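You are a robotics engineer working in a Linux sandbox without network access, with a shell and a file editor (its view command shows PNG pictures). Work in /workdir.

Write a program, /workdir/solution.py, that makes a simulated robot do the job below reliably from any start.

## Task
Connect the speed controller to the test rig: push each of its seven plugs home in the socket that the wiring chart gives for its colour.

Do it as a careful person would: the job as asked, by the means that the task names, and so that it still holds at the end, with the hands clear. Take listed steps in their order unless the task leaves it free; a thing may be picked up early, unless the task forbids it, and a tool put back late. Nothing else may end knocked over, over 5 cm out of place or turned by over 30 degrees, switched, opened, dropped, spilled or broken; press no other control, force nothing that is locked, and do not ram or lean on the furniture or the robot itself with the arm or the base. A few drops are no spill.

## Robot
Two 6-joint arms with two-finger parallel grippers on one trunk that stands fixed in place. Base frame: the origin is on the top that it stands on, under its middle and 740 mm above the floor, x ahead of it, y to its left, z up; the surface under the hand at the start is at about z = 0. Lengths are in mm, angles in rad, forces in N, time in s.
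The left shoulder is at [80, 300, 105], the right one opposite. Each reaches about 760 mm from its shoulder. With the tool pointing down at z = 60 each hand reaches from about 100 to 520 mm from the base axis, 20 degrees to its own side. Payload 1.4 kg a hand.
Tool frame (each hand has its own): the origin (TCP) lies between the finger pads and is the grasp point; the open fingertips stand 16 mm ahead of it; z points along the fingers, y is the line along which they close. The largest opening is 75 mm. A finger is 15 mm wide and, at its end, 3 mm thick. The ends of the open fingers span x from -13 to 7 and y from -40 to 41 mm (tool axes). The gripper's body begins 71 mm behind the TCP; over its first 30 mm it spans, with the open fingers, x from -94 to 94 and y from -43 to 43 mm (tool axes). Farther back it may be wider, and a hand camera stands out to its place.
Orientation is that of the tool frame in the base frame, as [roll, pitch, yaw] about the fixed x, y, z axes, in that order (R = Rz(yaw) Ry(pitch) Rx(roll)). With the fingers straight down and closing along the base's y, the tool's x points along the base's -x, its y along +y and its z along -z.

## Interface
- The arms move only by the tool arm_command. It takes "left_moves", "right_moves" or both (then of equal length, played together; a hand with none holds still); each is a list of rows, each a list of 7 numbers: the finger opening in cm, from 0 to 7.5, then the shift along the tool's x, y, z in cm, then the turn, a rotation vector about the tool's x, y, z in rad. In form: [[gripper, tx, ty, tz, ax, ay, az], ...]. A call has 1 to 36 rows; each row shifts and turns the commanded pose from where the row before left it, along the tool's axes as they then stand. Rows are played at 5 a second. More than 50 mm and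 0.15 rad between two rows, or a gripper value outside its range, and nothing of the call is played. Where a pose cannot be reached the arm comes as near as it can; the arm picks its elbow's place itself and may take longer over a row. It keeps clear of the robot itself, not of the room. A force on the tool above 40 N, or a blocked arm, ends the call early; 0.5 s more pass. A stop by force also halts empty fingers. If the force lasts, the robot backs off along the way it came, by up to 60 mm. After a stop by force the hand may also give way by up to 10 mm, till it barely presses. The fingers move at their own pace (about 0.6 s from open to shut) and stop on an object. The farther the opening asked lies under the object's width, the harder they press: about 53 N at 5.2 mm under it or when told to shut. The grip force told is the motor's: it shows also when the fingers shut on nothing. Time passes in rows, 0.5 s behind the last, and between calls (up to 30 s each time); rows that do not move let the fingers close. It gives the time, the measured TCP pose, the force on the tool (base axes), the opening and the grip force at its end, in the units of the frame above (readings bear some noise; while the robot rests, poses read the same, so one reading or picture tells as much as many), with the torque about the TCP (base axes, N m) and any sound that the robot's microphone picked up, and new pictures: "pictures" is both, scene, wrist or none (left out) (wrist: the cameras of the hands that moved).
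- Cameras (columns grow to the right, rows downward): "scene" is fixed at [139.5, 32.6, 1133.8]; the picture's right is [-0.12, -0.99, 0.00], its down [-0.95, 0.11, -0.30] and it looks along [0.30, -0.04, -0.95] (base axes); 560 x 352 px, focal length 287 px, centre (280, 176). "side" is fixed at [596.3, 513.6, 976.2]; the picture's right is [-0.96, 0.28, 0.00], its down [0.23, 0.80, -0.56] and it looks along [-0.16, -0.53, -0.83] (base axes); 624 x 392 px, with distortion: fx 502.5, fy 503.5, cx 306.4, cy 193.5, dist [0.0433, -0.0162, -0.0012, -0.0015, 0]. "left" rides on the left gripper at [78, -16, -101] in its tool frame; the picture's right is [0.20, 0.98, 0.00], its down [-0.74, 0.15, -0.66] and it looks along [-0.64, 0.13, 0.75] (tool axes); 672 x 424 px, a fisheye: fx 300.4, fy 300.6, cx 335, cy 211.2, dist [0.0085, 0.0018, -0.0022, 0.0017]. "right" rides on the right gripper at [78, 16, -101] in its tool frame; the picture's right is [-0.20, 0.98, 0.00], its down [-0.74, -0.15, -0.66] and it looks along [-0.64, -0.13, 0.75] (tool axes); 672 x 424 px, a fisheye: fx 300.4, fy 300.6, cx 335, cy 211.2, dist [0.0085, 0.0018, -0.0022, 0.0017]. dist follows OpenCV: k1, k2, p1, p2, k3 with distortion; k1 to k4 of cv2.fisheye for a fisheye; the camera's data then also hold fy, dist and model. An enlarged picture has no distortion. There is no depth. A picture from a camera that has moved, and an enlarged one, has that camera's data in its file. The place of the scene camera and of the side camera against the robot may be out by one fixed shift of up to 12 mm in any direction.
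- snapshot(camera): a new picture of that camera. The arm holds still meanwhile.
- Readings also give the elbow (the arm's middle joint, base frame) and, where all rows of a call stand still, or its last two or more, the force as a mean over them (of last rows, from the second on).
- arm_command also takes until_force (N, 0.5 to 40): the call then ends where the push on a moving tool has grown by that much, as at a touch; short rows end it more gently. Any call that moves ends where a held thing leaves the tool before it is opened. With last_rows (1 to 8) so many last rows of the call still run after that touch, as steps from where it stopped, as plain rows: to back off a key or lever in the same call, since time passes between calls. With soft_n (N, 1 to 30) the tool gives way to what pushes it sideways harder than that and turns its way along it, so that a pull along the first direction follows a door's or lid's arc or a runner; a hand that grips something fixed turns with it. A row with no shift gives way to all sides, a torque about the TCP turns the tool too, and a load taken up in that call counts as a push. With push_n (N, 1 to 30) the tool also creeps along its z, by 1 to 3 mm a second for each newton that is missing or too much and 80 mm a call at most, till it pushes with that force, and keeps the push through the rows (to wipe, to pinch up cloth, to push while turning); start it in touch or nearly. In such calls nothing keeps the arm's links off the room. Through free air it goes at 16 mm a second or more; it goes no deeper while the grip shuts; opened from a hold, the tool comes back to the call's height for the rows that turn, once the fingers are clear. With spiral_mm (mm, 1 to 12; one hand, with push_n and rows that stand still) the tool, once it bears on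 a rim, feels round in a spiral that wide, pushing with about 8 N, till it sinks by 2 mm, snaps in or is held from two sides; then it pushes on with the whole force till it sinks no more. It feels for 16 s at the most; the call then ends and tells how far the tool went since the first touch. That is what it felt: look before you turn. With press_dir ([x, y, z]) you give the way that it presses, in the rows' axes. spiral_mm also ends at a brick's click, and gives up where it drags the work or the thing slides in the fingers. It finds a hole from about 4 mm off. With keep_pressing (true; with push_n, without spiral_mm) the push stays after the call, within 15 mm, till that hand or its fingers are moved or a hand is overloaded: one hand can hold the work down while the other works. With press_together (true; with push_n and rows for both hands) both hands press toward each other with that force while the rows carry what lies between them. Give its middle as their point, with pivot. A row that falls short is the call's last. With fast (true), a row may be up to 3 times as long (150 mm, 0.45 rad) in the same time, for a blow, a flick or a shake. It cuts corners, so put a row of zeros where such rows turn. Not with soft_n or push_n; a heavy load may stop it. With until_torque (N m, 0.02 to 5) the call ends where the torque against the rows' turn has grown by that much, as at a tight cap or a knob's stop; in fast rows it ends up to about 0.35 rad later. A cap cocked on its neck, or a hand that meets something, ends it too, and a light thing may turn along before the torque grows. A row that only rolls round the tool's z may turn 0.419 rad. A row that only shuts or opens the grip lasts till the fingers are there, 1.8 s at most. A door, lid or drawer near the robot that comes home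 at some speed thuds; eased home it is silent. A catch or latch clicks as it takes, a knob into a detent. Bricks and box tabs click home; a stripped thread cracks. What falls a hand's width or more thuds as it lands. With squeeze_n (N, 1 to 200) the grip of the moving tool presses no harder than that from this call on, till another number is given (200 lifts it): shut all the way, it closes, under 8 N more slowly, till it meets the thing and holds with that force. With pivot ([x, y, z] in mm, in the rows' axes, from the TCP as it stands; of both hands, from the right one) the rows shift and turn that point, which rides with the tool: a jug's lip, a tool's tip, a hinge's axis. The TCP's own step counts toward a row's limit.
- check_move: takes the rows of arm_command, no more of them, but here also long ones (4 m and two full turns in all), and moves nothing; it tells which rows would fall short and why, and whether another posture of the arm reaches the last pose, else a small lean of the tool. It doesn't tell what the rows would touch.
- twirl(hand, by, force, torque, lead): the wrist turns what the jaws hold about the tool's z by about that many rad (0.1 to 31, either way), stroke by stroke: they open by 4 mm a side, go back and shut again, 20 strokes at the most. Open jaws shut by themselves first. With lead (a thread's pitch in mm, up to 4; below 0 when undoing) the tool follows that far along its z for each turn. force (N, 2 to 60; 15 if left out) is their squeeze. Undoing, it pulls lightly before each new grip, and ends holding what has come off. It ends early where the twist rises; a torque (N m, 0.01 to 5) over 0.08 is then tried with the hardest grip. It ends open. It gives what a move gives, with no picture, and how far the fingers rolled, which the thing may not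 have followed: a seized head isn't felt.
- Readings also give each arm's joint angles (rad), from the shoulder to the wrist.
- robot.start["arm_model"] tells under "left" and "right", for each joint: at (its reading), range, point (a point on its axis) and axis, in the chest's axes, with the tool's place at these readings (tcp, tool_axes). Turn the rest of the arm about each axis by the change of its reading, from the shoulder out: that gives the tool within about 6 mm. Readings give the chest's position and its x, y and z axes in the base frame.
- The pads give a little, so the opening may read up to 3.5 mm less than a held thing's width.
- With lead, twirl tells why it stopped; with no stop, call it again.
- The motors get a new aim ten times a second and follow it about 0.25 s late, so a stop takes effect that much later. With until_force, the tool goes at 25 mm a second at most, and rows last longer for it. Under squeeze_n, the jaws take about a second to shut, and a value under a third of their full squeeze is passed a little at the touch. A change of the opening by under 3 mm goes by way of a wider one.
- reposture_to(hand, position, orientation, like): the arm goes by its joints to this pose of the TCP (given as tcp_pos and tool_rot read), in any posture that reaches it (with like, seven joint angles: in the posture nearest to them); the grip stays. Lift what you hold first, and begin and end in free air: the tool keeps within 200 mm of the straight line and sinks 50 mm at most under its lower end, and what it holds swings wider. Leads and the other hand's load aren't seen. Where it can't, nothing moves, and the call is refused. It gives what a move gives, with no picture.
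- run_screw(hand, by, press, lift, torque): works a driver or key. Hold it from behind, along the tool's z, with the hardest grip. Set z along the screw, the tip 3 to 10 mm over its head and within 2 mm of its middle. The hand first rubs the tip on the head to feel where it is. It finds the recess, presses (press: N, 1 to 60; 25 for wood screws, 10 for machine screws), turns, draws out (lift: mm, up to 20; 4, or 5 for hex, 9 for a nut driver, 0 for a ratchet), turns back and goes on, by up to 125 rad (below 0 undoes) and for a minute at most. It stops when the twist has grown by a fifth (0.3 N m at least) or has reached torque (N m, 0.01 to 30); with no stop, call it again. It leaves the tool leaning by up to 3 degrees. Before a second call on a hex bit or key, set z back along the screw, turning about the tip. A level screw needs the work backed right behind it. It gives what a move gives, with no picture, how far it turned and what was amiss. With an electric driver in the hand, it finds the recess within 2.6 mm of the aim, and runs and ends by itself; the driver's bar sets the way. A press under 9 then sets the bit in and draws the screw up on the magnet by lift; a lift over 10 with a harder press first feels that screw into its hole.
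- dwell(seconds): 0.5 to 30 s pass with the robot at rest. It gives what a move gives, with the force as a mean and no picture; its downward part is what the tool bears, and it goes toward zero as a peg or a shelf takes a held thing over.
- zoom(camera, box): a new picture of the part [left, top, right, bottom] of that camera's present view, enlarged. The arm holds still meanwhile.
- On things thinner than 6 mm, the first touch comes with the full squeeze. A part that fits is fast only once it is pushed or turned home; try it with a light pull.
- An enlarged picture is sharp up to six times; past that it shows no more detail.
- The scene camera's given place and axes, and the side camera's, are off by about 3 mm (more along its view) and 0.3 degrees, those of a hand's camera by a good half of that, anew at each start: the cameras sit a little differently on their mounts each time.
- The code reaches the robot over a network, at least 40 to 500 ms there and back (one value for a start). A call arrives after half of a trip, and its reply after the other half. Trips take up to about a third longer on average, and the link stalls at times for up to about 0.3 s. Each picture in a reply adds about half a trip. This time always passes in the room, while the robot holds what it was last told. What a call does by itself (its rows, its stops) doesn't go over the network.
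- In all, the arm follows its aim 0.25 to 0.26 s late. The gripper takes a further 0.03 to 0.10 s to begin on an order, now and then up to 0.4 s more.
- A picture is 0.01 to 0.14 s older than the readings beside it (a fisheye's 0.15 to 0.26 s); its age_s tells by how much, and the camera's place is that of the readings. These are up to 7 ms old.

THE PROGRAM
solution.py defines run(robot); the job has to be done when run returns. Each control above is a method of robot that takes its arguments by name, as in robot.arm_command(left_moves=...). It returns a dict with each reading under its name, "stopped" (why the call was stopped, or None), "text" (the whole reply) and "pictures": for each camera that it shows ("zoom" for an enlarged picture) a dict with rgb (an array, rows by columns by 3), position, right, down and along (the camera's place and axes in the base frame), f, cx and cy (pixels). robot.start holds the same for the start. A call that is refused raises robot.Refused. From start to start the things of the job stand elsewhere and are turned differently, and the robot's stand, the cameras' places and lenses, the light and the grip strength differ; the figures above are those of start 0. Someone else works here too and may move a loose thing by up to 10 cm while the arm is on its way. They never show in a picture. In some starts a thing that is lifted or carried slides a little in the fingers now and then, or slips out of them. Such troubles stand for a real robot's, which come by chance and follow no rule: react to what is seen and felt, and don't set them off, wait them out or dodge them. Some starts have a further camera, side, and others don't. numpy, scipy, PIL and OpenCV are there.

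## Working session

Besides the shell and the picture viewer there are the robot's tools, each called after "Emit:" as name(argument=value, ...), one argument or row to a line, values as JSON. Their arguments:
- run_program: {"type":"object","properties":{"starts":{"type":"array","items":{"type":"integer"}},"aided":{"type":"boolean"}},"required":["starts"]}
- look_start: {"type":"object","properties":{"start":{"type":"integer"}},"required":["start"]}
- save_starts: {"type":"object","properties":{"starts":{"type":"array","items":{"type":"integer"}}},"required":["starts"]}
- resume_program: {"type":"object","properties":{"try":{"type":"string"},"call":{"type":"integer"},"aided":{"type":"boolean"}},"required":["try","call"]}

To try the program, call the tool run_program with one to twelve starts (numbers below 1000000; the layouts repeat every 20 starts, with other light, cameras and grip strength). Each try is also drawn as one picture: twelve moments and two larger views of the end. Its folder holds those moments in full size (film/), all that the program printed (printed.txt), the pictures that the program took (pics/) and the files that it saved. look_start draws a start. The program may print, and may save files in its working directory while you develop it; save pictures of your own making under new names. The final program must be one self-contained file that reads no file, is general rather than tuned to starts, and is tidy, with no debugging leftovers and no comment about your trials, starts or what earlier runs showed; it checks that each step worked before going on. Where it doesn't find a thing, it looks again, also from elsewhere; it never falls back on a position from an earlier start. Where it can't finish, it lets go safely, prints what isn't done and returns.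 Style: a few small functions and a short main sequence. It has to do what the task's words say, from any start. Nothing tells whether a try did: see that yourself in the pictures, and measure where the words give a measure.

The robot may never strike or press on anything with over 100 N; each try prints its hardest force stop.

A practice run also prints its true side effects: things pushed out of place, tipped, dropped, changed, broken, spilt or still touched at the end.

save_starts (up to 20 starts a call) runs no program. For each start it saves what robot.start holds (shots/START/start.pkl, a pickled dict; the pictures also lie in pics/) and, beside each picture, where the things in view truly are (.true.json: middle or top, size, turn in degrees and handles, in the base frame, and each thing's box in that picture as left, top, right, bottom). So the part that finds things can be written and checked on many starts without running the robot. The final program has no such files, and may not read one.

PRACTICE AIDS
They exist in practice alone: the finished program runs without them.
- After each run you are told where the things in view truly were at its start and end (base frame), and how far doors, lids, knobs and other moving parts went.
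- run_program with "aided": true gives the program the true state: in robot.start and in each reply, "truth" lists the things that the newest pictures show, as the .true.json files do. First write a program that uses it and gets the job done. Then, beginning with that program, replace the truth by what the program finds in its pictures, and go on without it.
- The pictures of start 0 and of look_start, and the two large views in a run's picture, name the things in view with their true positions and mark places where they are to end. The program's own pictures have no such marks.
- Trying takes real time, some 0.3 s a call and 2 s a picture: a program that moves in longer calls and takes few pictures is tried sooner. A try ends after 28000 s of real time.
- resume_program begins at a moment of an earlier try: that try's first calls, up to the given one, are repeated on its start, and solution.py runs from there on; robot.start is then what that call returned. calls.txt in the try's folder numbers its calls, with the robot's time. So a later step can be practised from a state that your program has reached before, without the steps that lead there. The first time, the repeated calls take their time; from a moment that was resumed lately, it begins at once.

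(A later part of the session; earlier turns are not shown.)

Emit:
run_program(
  starts=[124,126,127,128,129,130,131,132,133,134,135,165],
)

```text
start 124: the program ran to its end; ended at 480 s after 268 calls; force stops 0; side effects: none; picture: runs/029_start124/film.png
truly, at the start (base frame, mm): green loom lead middle [329.0, -86.0, 4.0]; green loom plug middle [372.0, 4.0, 8.0], turned -4.0 degrees; purple loom lead middle [314.0, -150.0, 4.0]; purple loom plug middle [399.0, -119.0, 8.0], turned 5.0 degrees; yellow loom lead middle [288.0, -157.0, 4.0]; yellow loom plug middle [420.0, -215.0, 8.0], turned -96.0 degrees; orange loom lead middle [256.0, -189.0, 4.0]; orange loom plug middle [387.0, -257.0, 8.0], turned -88.0 degrees; blue loom lead middle [308.0, 161.0, 4.0]; blue loom plug middle [364.0, 106.0, 8.0], turned -177.0 degrees; red loom lead middle [332.0, 179.0, 4.0]; red loom plug middle [433.0, 114.0, 8.0], turned 176.0 degrees; white loom lead middle [274.0, 221.0, 4.0]; white loom plug middle [419.0, 280.0, 8.0], turned -91.0 degrees; scrap tray middle [335.0, 480.0, 13.0], turned -93.0 degrees; brass thumb nut middle [285.0, 662.0, 110.0], turned -90.0 degrees
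truly, at the end (base frame, mm): green loom lead middle [358.0, -83.0, 14.0]; green loom plug middle [483.0, -55.0, 38.0], turned -90.0 degrees; purple loom lead middle [330.0, -156.0, 11.0]; purple loom plug middle [483.0, -205.0, 38.0], turned -90.0 degrees; yellow loom lead middle [331.0, -124.0, 16.0]; yellow loom plug middle [483.0, -130.0, 38.0], turned -90.0 degrees; orange loom lead middle [348.0, -15.0, 12.0]; orange loom plug middle [483.0, 95.0, 38.0], turned -90.0 degrees; blue loom lead middle [348.0, 159.0, 15.0]; blue loom plug middle [483.0, 170.0, 38.0], turned -90.0 degrees; red loom lead middle [349.0, 108.0, 9.0]; red loom plug middle [483.0, 20.0, 38.0], turned -90.0 degrees; white loom lead middle [316.0, 205.0, 11.0]; white loom plug middle [483.0, 245.0, 38.0], turned -90.0 degrees; scrap tray middle [335.0, 480.0, 13.0], turned -93.0 degrees; brass thumb nut middle [285.0, 662.0, 110.0], turned -90.0 degrees
All seven plugs are home.

start 126: the program ran to its end; ended at 693 s after 338 calls; force stops 0; side effects: none; picture: runs/029_start126/film.png
truly, at the start (base frame, mm): green loom lead middle [319.0, -137.0, 4.0]; green loom plug middle [346.0, -47.0, 8.0], turned -3.0 degrees; purple loom lead middle [344.0, -174.0, 4.0]; purple loom plug middle [443.0, -112.0, 8.0], turned 3.0 degrees; yellow loom lead middle [282.0, -207.0, 4.0]; yellow loom plug middle [410.0, -261.0, 8.0], turned -94.0 degrees; orange loom lead middle [258.0, -239.0, 4.0]; orange loom plug middle [391.0, -315.0, 8.0], turned -94.0 degrees; blue loom lead middle [312.0, 98.0, 4.0]; blue loom plug middle [351.0, 23.0, 8.0], turned -180.0 degrees; red loom lead middle [336.0, 132.0, 4.0]; red loom plug middle [453.0, 75.0, 8.0], turned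 -174.0 degrees; white loom lead middle [262.0, 178.0, 4.0]; white loom plug middle [398.0, 263.0, 8.0], turned -85.0 degrees; scrap tray middle [335.0, 430.0, 13.0], turned -93.0 degrees; brass thumb nut middle [285.0, 612.0, 110.0], turned -90.0 degrees
truly, at the end (base frame, mm): green loom lead middle [357.0, -133.0, 13.0]; green loom plug middle [483.0, -105.0, 38.0], turned -90.0 degrees; purple loom lead middle [330.0, -206.0, 11.0]; purple loom plug middle [483.0, -255.0, 38.0], turned -90.0 degrees; yellow loom lead middle [332.0, -175.0, 16.0]; yellow loom plug middle [483.0, -180.0, 38.0], turned -89.0 degrees; orange loom lead middle [349.0, -65.0, 12.0]; orange loom plug middle [483.0, 45.0, 38.0], turned -90.0 degrees; blue loom lead middle [347.0, 109.0, 15.0]; blue loom plug middle [483.0, 120.0, 38.0], turned -90.0 degrees; red loom lead middle [350.0, 59.0, 10.0]; red loom plug middle [483.0, -30.0, 38.0], turned -90.0 degrees; white loom lead middle [316.0, 155.0, 11.0]; white loom plug middle [483.0, 195.0, 38.0], turned -90.0 degrees; scrap tray middle [335.0, 430.0, 13.0], turned -93.0 degrees; brass thumb nut middle [285.0, 612.0, 110.0], turned -90.0 degrees
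All seven plugs are home.

start 127: the program ran to its end; ended at 482 s after 267 calls; force stops 0; side effects: none; picture: runs/029_start127/film.png
truly, at the start (base frame, mm): green loom lead middle [332.0, -34.0, 4.0]; green loom plug middle [362.0, 58.0, 8.0], turned 8.0 degrees; purple loom lead middle [350.0, -84.0, 4.0]; purple loom plug middle [453.0, -42.0, 8.0], turned 5.0 degrees; yellow loom lead middle [304.0, -104.0, 4.0]; yellow loom plug middle [444.0, -150.0, 8.0], turned -84.0 degrees; orange loom lead middle [246.0, -138.0, 4.0]; orange loom plug middle [369.0, -199.0, 8.0], turned -83.0 degrees; blue loom lead middle [305.0, 196.0, 4.0]; blue loom plug middle [329.0, 119.0, 8.0], turned 175.0 degrees; red loom lead middle [309.0, 240.0, 4.0]; red loom plug middle [391.0, 182.0, 8.0], turned 176.0 degrees; white loom lead middle [278.0, 271.0, 4.0]; white loom plug middle [427.0, 328.0, 8.0], turned -93.0 degrees; scrap tray middle [335.0, 530.0, 13.0], turned -93.0 degrees; brass thumb nut middle [285.0, 712.0, 110.0], turned -90.0 degrees
truly, at the end (base frame, mm): green loom lead middle [358.0, -33.0, 14.0]; green loom plug middle [483.0, -5.0, 38.0], turned -89.0 degrees; purple loom lead middle [330.0, -106.0, 11.0]; purple loom plug middle [483.0, -155.0, 38.0], turned -89.0 degrees; yellow loom lead middle [331.0, -74.0, 15.0]; yellow loom plug middle [483.0, -80.0, 38.0], turned -90.0 degrees; orange loom lead middle [348.0, 35.0, 12.0]; orange loom plug middle [483.0, 145.0, 38.0], turned -90.0 degrees; blue loom lead middle [346.0, 209.0, 15.0]; blue loom plug middle [483.0, 220.0, 38.0], turned -90.0 degrees; red loom lead middle [352.0, 159.0, 10.0]; red loom plug middle [483.0, 70.0, 38.0], turned -90.0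 degrees; white loom lead middle [315.0, 255.0, 11.0]; white loom plug middle [483.0, 295.0, 38.0], turned -90.0 degrees; scrap tray middle [335.0, 530.0, 13.0], turned -93.0 degrees; brass thumb nut middle [285.0, 712.0, 110.0], turned -90.0 degrees
All seven plugs are home.

start 128: the program ran to its end; ended at 537 s after 304 calls; force stops 0; side effects: none; picture: runs/029_start128/film.png
truly, at the start (base frame, mm): green loom lead middle [307.0, -53.0, 4.0]; green loom plug middle [341.0, 23.0, 8.0], turned -3.0 degrees; purple loom lead middle [328.0, -74.0, 4.0]; purple loom plug middle [416.0, -1.0, 8.0], turned -1.0 degrees; yellow loom lead middle [303.0, -102.0, 4.0]; yellow loom plug middle [442.0, -140.0, 8.0], turned -83.0 degrees; orange loom lead middle [259.0, -144.0, 4.0]; orange loom plug middle [390.0, -226.0, 8.0], turned -84.0 degrees; blue loom lead middle [325.0, 194.0, 4.0]; blue loom plug middle [367.0, 116.0, 8.0], turned 173.0 degrees; red loom lead middle [303.0, 253.0, 4.0]; red loom plug middle [390.0, 219.0, 8.0], turned 179.0 degrees; white loom lead middle [272.0, 274.0, 4.0]; white loom plug middle [416.0, 338.0, 8.0], turned -92.0 degrees; scrap tray middle [335.0, 530.0, 13.0], turned -93.0 degrees; brass thumb nut middle [285.0, 712.0, 110.0], turned -90.0 degrees
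truly, at the end (base frame, mm): green loom lead middle [359.0, -33.0, 14.0]; green loom plug middle [483.0, -5.0, 38.0], turned -90.0 degrees; purple loom lead middle [329.0, -105.0, 12.0]; purple loom plug middle [483.0, -155.0, 38.0], turned -90.0 degrees; yellow loom lead middle [331.0, -74.0, 15.0]; yellow loom plug middle [483.0, -80.0, 38.0], turned -90.0 degrees; orange loom lead middle [348.0, 35.0, 12.0]; orange loom plug middle [483.0, 145.0, 38.0], turned -89.0 degrees; blue loom lead middle [347.0, 209.0, 15.0]; blue loom plug middle [483.0, 220.0, 38.0], turned -91.0 degrees; red loom lead middle [352.0, 159.0, 11.0]; red loom plug middle [483.0, 70.0, 38.0], turned -90.0 degrees; white loom lead middle [316.0, 256.0, 11.0]; white loom plug middle [483.0, 295.0, 38.0], turned -91.0 degrees; scrap tray middle [335.0, 530.0, 13.0], turned -93.0 degrees; brass thumb nut middle [285.0, 712.0, 110.0], turned -90.0 degrees
All seven plugs are home.

start 129: the program ran to its end; ended at 524 s after 287 calls; force stops 0; side effects: none; picture: runs/029_start129/film.png
truly, at the start (base frame, mm): green loom lead middle [283.0, -93.0, 4.0]; green loom plug middle [329.0, -11.0, 8.0], turned 4.0 degrees; purple loom lead middle [273.0, -140.0, 4.0]; purple loom plug middle [362.0, -94.0, 8.0], turned 5.0 degrees; yellow loom lead middle [245.0, -148.0, 5.0]; yellow loom plug middle [381.0, -179.0, 8.0], turned -92.0 degrees; orange loom lead middle [198.0, -194.0, 4.0]; orange loom plug middle [321.0, -288.0, 8.0], turned -94.0 degrees; blue loom lead middle [244.0, 154.0, 4.0]; blue loom plug middle [278.0, 87.0, 8.0], turned -173.0 degrees; red loom lead middle [283.0, 183.0, 4.0]; red loom plug middle [406.0, 135.0, 8.0], turned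 -175.0 degrees; white loom lead middle [226.0, 232.0, 4.0]; white loom plug middle [367.0, 319.0, 8.0], turned -96.0 degrees; scrap tray middle [285.0, 480.0, 13.0], turned -93.0 degrees; brass thumb nut middle [235.0, 662.0, 110.0], turned -90.0 degrees
truly, at the end (base frame, mm): green loom lead middle [309.0, -83.0, 14.0]; green loom plug middle [433.0, -55.0, 38.0], turned -89.0 degrees; purple loom lead middle [280.0, -156.0, 11.0]; purple loom plug middle [433.0, -205.0, 38.0], turned -90.0 degrees; yellow loom lead middle [283.0, -125.0, 16.0]; yellow loom plug middle [433.0, -130.0, 38.0], turned -90.0 degrees; orange loom lead middle [296.0, -14.0, 13.0]; orange loom plug middle [433.0, 95.0, 38.0], turned -90.0 degrees; blue loom lead middle [297.0, 159.0, 15.0]; blue loom plug middle [433.0, 170.0, 38.0], turned -90.0 degrees; red loom lead middle [297.0, 107.0, 10.0]; red loom plug middle [433.0, 20.0, 38.0], turned -90.0 degrees; white loom lead middle [264.0, 205.0, 11.0]; white loom plug middle [433.0, 245.0, 38.0], turned -90.0 degrees; scrap tray middle [285.0, 480.0, 13.0], turned -93.0 degrees; brass thumb nut middle [235.0, 662.0, 110.0], turned -90.0 degrees
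All seven plugs are home.

start 130: the program ran to its end; ended at 539 s after 289 calls; force stops 0; side effects: none; picture: runs/029_start130/film.png
truly, at the start (base frame, mm): green loom lead middle [329.0, -83.0, 4.0]; green loom plug middle [359.0, 9.0, 8.0], turned 4.0 degrees; purple loom lead middle [328.0, -142.0, 4.0]; purple loom plug middle [433.0, -105.0, 8.0], turned -6.0 degrees; yellow loom lead middle [279.0, -157.0, 4.0]; yellow loom plug middle [405.0, -214.0, 8.0], turned -97.0 degrees; orange loom lead middle [263.0, -192.0, 4.0]; orange loom plug middle [399.0, -274.0, 8.0], turned -88.0 degrees; blue loom lead middle [317.0, 149.0, 4.0]; blue loom plug middle [369.0, 76.0, 8.0], turned -176.0 degrees; red loom lead middle [306.0, 199.0, 4.0]; red loom plug middle [391.0, 157.0, 8.0], turned 177.0 degrees; white loom lead middle [260.0, 233.0, 4.0]; white loom plug middle [390.0, 321.0, 8.0], turned -97.0 degrees; scrap tray middle [335.0, 480.0, 13.0], turned -93.0 degrees; brass thumb nut middle [285.0, 662.0, 110.0], turned -90.0 degrees
truly, at the end (base frame, mm): green loom lead middle [358.0, -82.0, 13.0]; green loom plug middle [483.0, -55.0, 38.0], turned -90.0 degrees; purple loom lead middle [330.0, -155.0, 11.0]; purple loom plug middle [483.0, -205.0, 38.0], turned -90.0 degrees; yellow loom lead middle [332.0, -125.0, 16.0]; yellow loom plug middle [483.0, -130.0, 38.0], turned -90.0 degrees; orange loom lead middle [348.0, -15.0, 12.0]; orange loom plug middle [483.0, 95.0, 38.0], turned -90.0 degrees; blue loom lead middle [347.0, 158.0, 15.0]; blue loom plug middle [483.0, 170.0, 38.0], turned -90.0 degrees; red loom lead middle [352.0, 110.0, 10.0]; red loom plug middle [483.0, 20.0, 38.0], turned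 -91.0 degrees; white loom lead middle [315.0, 205.0, 11.0]; white loom plug middle [483.0, 245.0, 38.0], turned -90.0 degrees; scrap tray middle [335.0, 480.0, 13.0], turned -93.0 degrees; brass thumb nut middle [285.0, 662.0, 110.0], turned -90.0 degrees
All seven plugs are home.

start 131: the program ran to its end; ended at 509 s after 267 calls; force stops 0; side effects: none; picture: runs/029_start131/film.png
truly, at the start (base frame, mm): green loom lead middle [321.0, -101.0, 4.0]; green loom plug middle [370.0, -25.0, 8.0], turned -4.0 degrees; purple loom lead middle [305.0, -149.0, 4.0]; purple loom plug middle [379.0, -113.0, 8.0], turned 8.0 degrees; yellow loom lead middle [262.0, -162.0, 4.0]; yellow loom plug middle [374.0, -223.0, 8.0], turned -92.0 degrees; orange loom lead middle [291.0, -193.0, 6.0]; orange loom plug middle [437.0, -297.0, 8.0], turned -94.0 degrees; blue loom lead middle [317.0, 135.0, 4.0]; blue loom plug middle [345.0, 45.0, 8.0], turned -179.0 degrees; red loom lead middle [342.0, 178.0, 4.0]; red loom plug middle [450.0, 116.0, 8.0], turned 177.0 degrees; white loom lead middle [290.0, 218.0, 4.0]; white loom plug middle [446.0, 267.0, 8.0], turned -97.0 degrees; scrap tray middle [335.0, 480.0, 13.0], turned -93.0 degrees; brass thumb nut middle [285.0, 662.0, 110.0], turned -90.0 degrees
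truly, at the end (base frame, mm): green loom lead middle [359.0, -83.0, 13.0]; green loom plug middle [483.0, -55.0, 38.0], turned -89.0 degrees; purple loom lead middle [330.0, -156.0, 11.0]; purple loom plug middle [483.0, -205.0, 38.0], turned -90.0 degrees; yellow loom lead middle [335.0, -125.0, 12.0]; yellow loom plug middle [483.0, -130.0, 38.0], turned -90.0 degrees; orange loom lead middle [350.0, -15.0, 12.0]; orange loom plug middle [483.0, 95.0, 38.0], turned -89.0 degrees; blue loom lead middle [346.0, 158.0, 15.0]; blue loom plug middle [483.0, 170.0, 38.0], turned -90.0 degrees; red loom lead middle [350.0, 109.0, 9.0]; red loom plug middle [483.0, 20.0, 38.0], turned -91.0 degrees; white loom lead middle [314.0, 205.0, 11.0]; white loom plug middle [483.0, 245.0, 38.0], turned -90.0 degrees; scrap tray middle [335.0, 480.0, 13.0], turned -93.0 degrees; brass thumb nut middle [285.0, 662.0, 110.0], turned -90.0 degrees
All seven plugs are home.

start 132: the program ran to its end; ended at 540 s after 283 calls; force stops 0; side effects: none; picture: runs/029_start132/film.png
truly, at the start (base frame, mm): green loom lead middle [301.0, -110.0, 4.0]; green loom plug middle [335.0, -45.0, 8.0], turned 3.0 degrees; purple loom lead middle [309.0, -143.0, 4.0]; purple loom plug middle [391.0, -97.0, 8.0], turned -1.0 degrees; yellow loom lead middle [296.0, -153.0, 4.0]; yellow loom plug middle [435.0, -202.0, 8.0], turned -91.0 degrees; orange loom lead middle [241.0, -190.0, 4.0]; orange loom plug middle [360.0, -263.0, 8.0], turned -83.0 degrees; blue loom lead middle [306.0, 136.0, 4.0]; blue loom plug middle [327.0, 48.0, 8.0], turned -176.0 degrees; red loom lead middle [297.0, 192.0, 4.0]; red loom plug middle [380.0, 137.0, 8.0], turned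 -179.0 degrees; white loom lead middle [272.0, 214.0, 4.0]; white loom plug middle [416.0, 254.0, 8.0], turned -88.0 degrees; scrap tray middle [335.0, 480.0, 13.0], turned -93.0 degrees; motor leaflet middle [589.0, 700.0, 133.0], turned -90.0 degrees
truly, at the end (base frame, mm): green loom lead middle [360.0, -83.0, 14.0]; green loom plug middle [483.0, -55.0, 38.0], turned -90.0 degrees; purple loom lead middle [329.0, -156.0, 12.0]; purple loom plug middle [483.0, -205.0, 38.0], turned -90.0 degrees; yellow loom lead middle [331.0, -124.0, 16.0]; yellow loom plug middle [483.0, -130.0, 38.0], turned -90.0 degrees; orange loom lead middle [347.0, -15.0, 13.0]; orange loom plug middle [483.0, 95.0, 38.0], turned -90.0 degrees; blue loom lead middle [346.0, 158.0, 15.0]; blue loom plug middle [483.0, 170.0, 38.0], turned -90.0 degrees; red loom lead middle [350.0, 109.0, 11.0]; red loom plug middle [483.0, 20.0, 38.0], turned -90.0 degrees; white loom lead middle [317.0, 206.0, 11.0]; white loom plug middle [483.0, 245.0, 38.0], turned -90.0 degrees; scrap tray middle [335.0, 480.0, 13.0], turned -93.0 degrees
All seven plugs are home.

start 133: the program ran to its end; ended at 512 s after 269 calls; force stops 0; side effects: none; picture: runs/029_start133/film.png
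truly, at the start (base frame, mm): green loom lead middle [332.0, -89.0, 4.0]; green loom plug middle [385.0, -2.0, 8.0], turned -8.0 degrees; purple loom lead middle [308.0, -146.0, 4.0]; purple loom plug middle [396.0, -105.0, 8.0], turned -6.0 degrees; yellow loom lead middle [291.0, -160.0, 4.0]; yellow loom plug middle [424.0, -223.0, 8.0], turned -85.0 degrees; orange loom lead middle [255.0, -193.0, 4.0]; orange loom plug middle [383.0, -279.0, 8.0], turned -94.0 degrees; blue loom lead middle [326.0, 145.0, 4.0]; blue loom plug middle [388.0, 71.0, 8.0], turned -179.0 degrees; red loom lead middle [307.0, 197.0, 4.0]; red loom plug middle [390.0, 152.0, 8.0], turned 176.0 degrees; white loom lead middle [265.0, 220.0, 4.0]; white loom plug middle [405.0, 279.0, 8.0], turned -84.0 degrees; scrap tray middle [335.0, 480.0, 13.0], turned -93.0 degrees; brass thumb nut middle [285.0, 662.0, 110.0], turned -90.0 degrees
truly, at the end (base frame, mm): green loom lead middle [358.0, -83.0, 14.0]; green loom plug middle [483.0, -55.0, 38.0], turned -90.0 degrees; purple loom lead middle [330.0, -156.0, 11.0]; purple loom plug middle [483.0, -205.0, 38.0], turned -90.0 degrees; yellow loom lead middle [330.0, -123.0, 15.0]; yellow loom plug middle [483.0, -130.0, 38.0], turned -90.0 degrees; orange loom lead middle [350.0, -16.0, 12.0]; orange loom plug middle [483.0, 95.0, 38.0], turned -89.0 degrees; blue loom lead middle [346.0, 157.0, 15.0]; blue loom plug middle [483.0, 170.0, 38.0], turned -90.0 degrees; red loom lead middle [351.0, 109.0, 10.0]; red loom plug middle [483.0, 20.0, 38.0], turned -90.0 degrees; white loom lead middle [317.0, 206.0, 11.0]; white loom plug middle [483.0, 245.0, 38.0], turned -90.0 degrees; scrap tray middle [335.0, 480.0, 13.0],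 turned -93.0 degrees; brass thumb nut middle [285.0, 662.0, 110.0], turned -90.0 degrees
All seven plugs are home.

start 134: the program ran to its end; ended at 495 s after 275 calls; force stops 0; side effects: none; picture: runs/029_start134/film.png
truly, at the start (base frame, mm): green loom lead middle [319.0, -107.0, 4.0]; green loom plug middle [376.0, -40.0, 8.0], turned -6.0 degrees; purple loom lead middle [324.0, -140.0, 4.0]; purple loom plug middle [420.0, -97.0, 8.0], turned -2.0 degrees; yellow loom lead middle [264.0, -164.0, 4.0]; yellow loom plug middle [375.0, -228.0, 8.0], turned -89.0 degrees; orange loom lead middle [271.0, -188.0, 4.0]; orange loom plug middle [419.0, -274.0, 8.0], turned -94.0 degrees; blue loom lead middle [326.0, 137.0, 4.0]; blue loom plug middle [377.0, 52.0, 8.0], turned -174.0 degrees; red loom lead middle [317.0, 194.0, 4.0]; red loom plug middle [411.0, 146.0, 8.0], turned 178.0 degrees; white loom lead middle [262.0, 234.0, 4.0]; white loom plug middle [393.0, 324.0, 8.0], turned -97.0 degrees; scrap tray middle [335.0, 480.0, 13.0], turned -93.0 degrees; brass thumb nut middle [285.0, 662.0, 110.0], turned -90.0 degrees
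truly, at the end (base frame, mm): green loom lead middle [360.0, -83.0, 14.0]; green loom plug middle [483.0, -55.0, 38.0], turned -90.0 degrees; purple loom lead middle [329.0, -155.0, 11.0]; purple loom plug middle [483.0, -205.0, 38.0], turned -90.0 degrees; yellow loom lead middle [334.0, -125.0, 14.0]; yellow loom plug middle [483.0, -130.0, 38.0], turned -90.0 degrees; orange loom lead middle [345.0, -14.0, 12.0]; orange loom plug middle [483.0, 95.0, 38.0], turned -89.0 degrees; blue loom lead middle [346.0, 158.0, 15.0]; blue loom plug middle [483.0, 170.0, 38.0], turned -90.0 degrees; red loom lead middle [350.0, 109.0, 10.0]; red loom plug middle [483.0, 20.0, 38.0], turned -90.0 degrees; white loom lead middle [314.0, 205.0, 11.0]; white loom plug middle [483.0, 245.0, 38.0], turned -90.0 degrees; scrap tray middle [335.0, 480.0, 13.0], turned -93.0 degrees; brass thumb nut middle [285.0, 662.0, 110.0], turned -90.0 degrees
All seven plugs are home.

start 135: the program ran to its end; ended at 494 s after 286 calls; force stops 0; side effects: none; picture: runs/029_start135/film.png
truly, at the start (base frame, mm): green loom lead middle [314.0, -97.0, 4.0]; green loom plug middle [339.0, -15.0, 8.0], turned 3.0 degrees; purple loom lead middle [338.0, -137.0, 4.0]; purple loom plug middle [440.0, -92.0, 8.0], turned 0.0 degrees; yellow loom lead middle [287.0, -162.0, 4.0]; yellow loom plug middle [416.0, -226.0, 8.0], turned -89.0 degrees; orange loom lead middle [258.0, -191.0, 4.0]; orange loom plug middle [389.0, -265.0, 8.0], turned -84.0 degrees; blue loom lead middle [322.0, 148.0, 4.0]; blue loom plug middle [374.0, 75.0, 8.0], turned -179.0 degrees; red loom lead middle [293.0, 201.0, 4.0]; red loom plug middle [382.0, 163.0, 8.0], turned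 -174.0 degrees; white loom lead middle [273.0, 219.0, 4.0]; white loom plug middle [419.0, 273.0, 8.0], turned -89.0 degrees; scrap tray middle [335.0, 480.0, 13.0], turned -93.0 degrees; brass thumb nut middle [285.0, 662.0, 110.0], turned -90.0 degrees
truly, at the end (base frame, mm): green loom lead middle [359.0, -83.0, 14.0]; green loom plug middle [483.0, -55.0, 38.0], turned -89.0 degrees; purple loom lead middle [330.0, -155.0, 11.0]; purple loom plug middle [483.0, -205.0, 38.0], turned -89.0 degrees; yellow loom lead middle [332.0, -124.0, 15.0]; yellow loom plug middle [483.0, -130.0, 38.0], turned -90.0 degrees; orange loom lead middle [347.0, -15.0, 12.0]; orange loom plug middle [483.0, 95.0, 38.0], turned -90.0 degrees; blue loom lead middle [347.0, 158.0, 15.0]; blue loom plug middle [483.0, 170.0, 38.0], turned -90.0 degrees; red loom lead middle [351.0, 109.0, 11.0]; red loom plug middle [483.0, 20.0, 38.0], turned -90.0 degrees; white loom lead middle [317.0, 206.0, 11.0]; white loom plug middle [483.0, 245.0, 38.0], turned -90.0 degrees; scrap tray middle [335.0, 480.0, 13.0], turned -93.0 degrees; brass thumb nut middle [285.0, 662.0, 110.0], turned -90.0 degrees
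All seven plugs are home.

start 165: the program ran to its end; ended at 557 s after 266 calls; force stops 0; side effects: none; picture: runs/029_start165/film.png
truly, at the start (base frame, mm): green loom lead middle [225.0, -83.0, 4.0]; green loom plug middle [257.0, 11.0, 8.0], turned -4.0 degrees; purple loom lead middle [212.0, -151.0, 4.0]; purple loom plug middle [297.0, -123.0, 8.0], turned 4.0 degrees; yellow loom lead middle [192.0, -160.0, 4.0]; yellow loom plug middle [325.0, -227.0, 8.0], turned -91.0 degrees; orange loom lead middle [161.0, -190.0, 4.0]; orange loom plug middle [296.0, -265.0, 8.0], turned -89.0 degrees; blue loom lead middle [209.0, 153.0, 4.0]; blue loom plug middle [247.0, 85.0, 8.0], turned 175.0 degrees; red loom lead middle [210.0, 197.0, 4.0]; red loom plug middle [293.0, 151.0, 8.0], turned 174.0 degrees; white loom lead middle [186.0, 231.0, 4.0]; white loom plug middle [332.0, 326.0, 8.0], turned -91.0 degrees; scrap tray middle [235.0, 480.0, 13.0], turned -93.0 degrees; motor leaflet middle [489.0, 700.0, 133.0], turned -90.0 degrees
truly, at the end (base frame, mm): green loom lead middle [257.0, -83.0, 14.0]; green loom plug middle [383.0, -55.0, 38.0], turned -90.0 degrees; purple loom lead middle [230.0, -156.0, 11.0]; purple loom plug middle [383.0, -205.0, 38.0], turned -90.0 degrees; yellow loom lead middle [231.0, -124.0, 15.0]; yellow loom plug middle [383.0, -130.0, 38.0], turned -90.0 degrees; orange loom lead middle [246.0, -14.0, 12.0]; orange loom plug middle [383.0, 95.0, 38.0], turned -90.0 degrees; blue loom lead middle [247.0, 159.0, 15.0]; blue loom plug middle [383.0, 170.0, 38.0], turned -90.0 degrees; red loom lead middle [251.0, 109.0, 10.0]; red loom plug middle [383.0, 20.0, 38.0], turned -90.0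 degrees; white loom lead middle [214.0, 204.0, 10.0]; white loom plug middle [383.0, 245.0, 38.0], turned -90.0 degrees; scrap tray middle [235.0, 480.0, 13.0], turned -93.0 degrees; brass thumb nut middle [185.0, 662.0, 110.0], turned -90.0 degrees
All seven plugs are home.
```

```bash
cd /workdir && md5sum solution.py runs/029_start165/solution.py && cat runs/029_start*/printed.txt | sort | uniq -c
```

```text
d3d6f9e571ff90c1b5d42be599db6ecb  solution.py
d3d6f9e571ff90c1b5d42be599db6ecb  runs/029_start165/solution.py
     12 All seven plugs are home.
```

View /workdir/runs/029_start135/film.png

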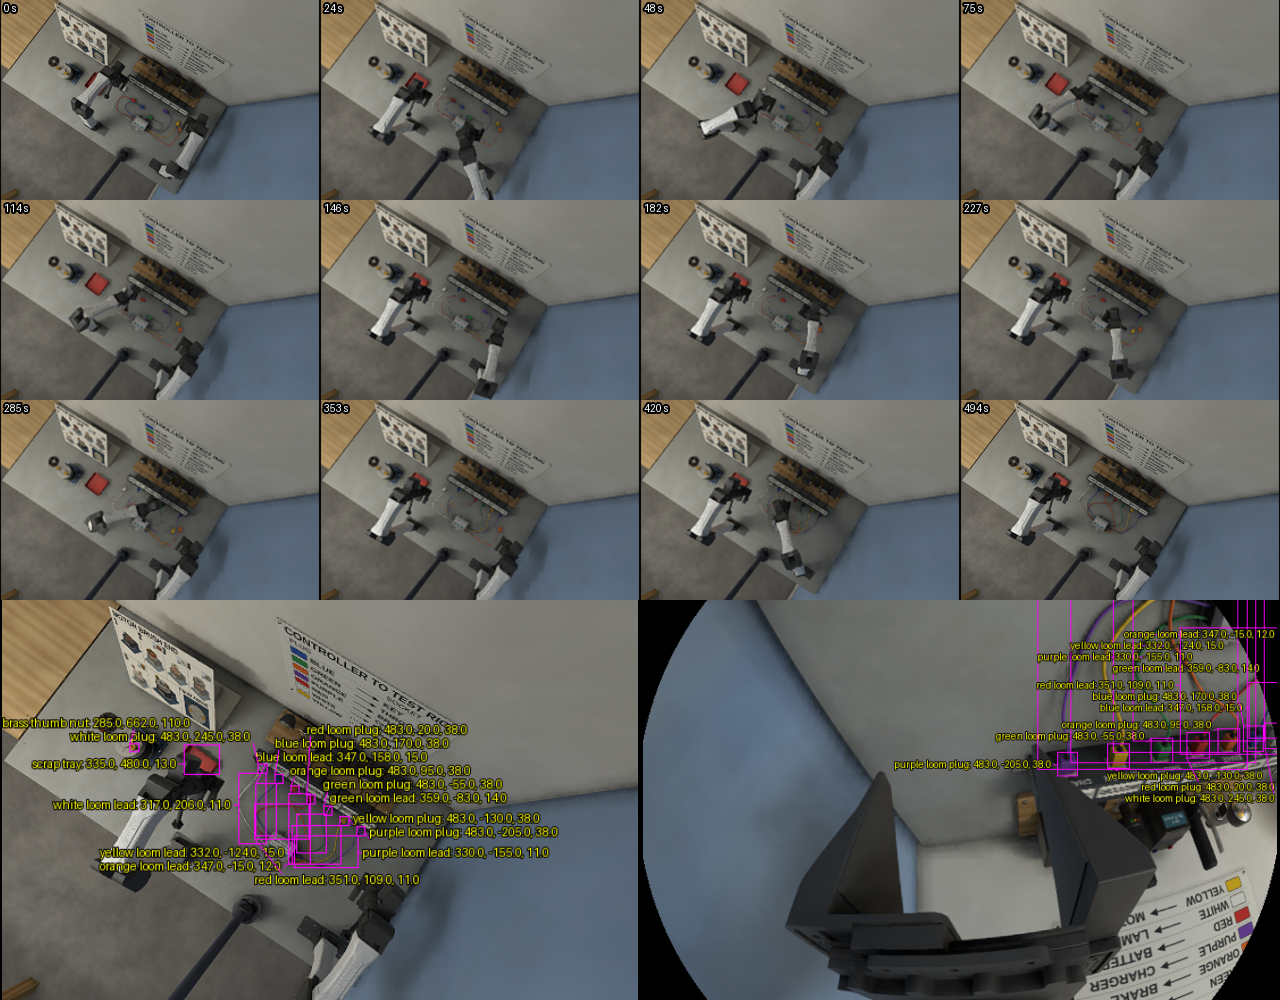

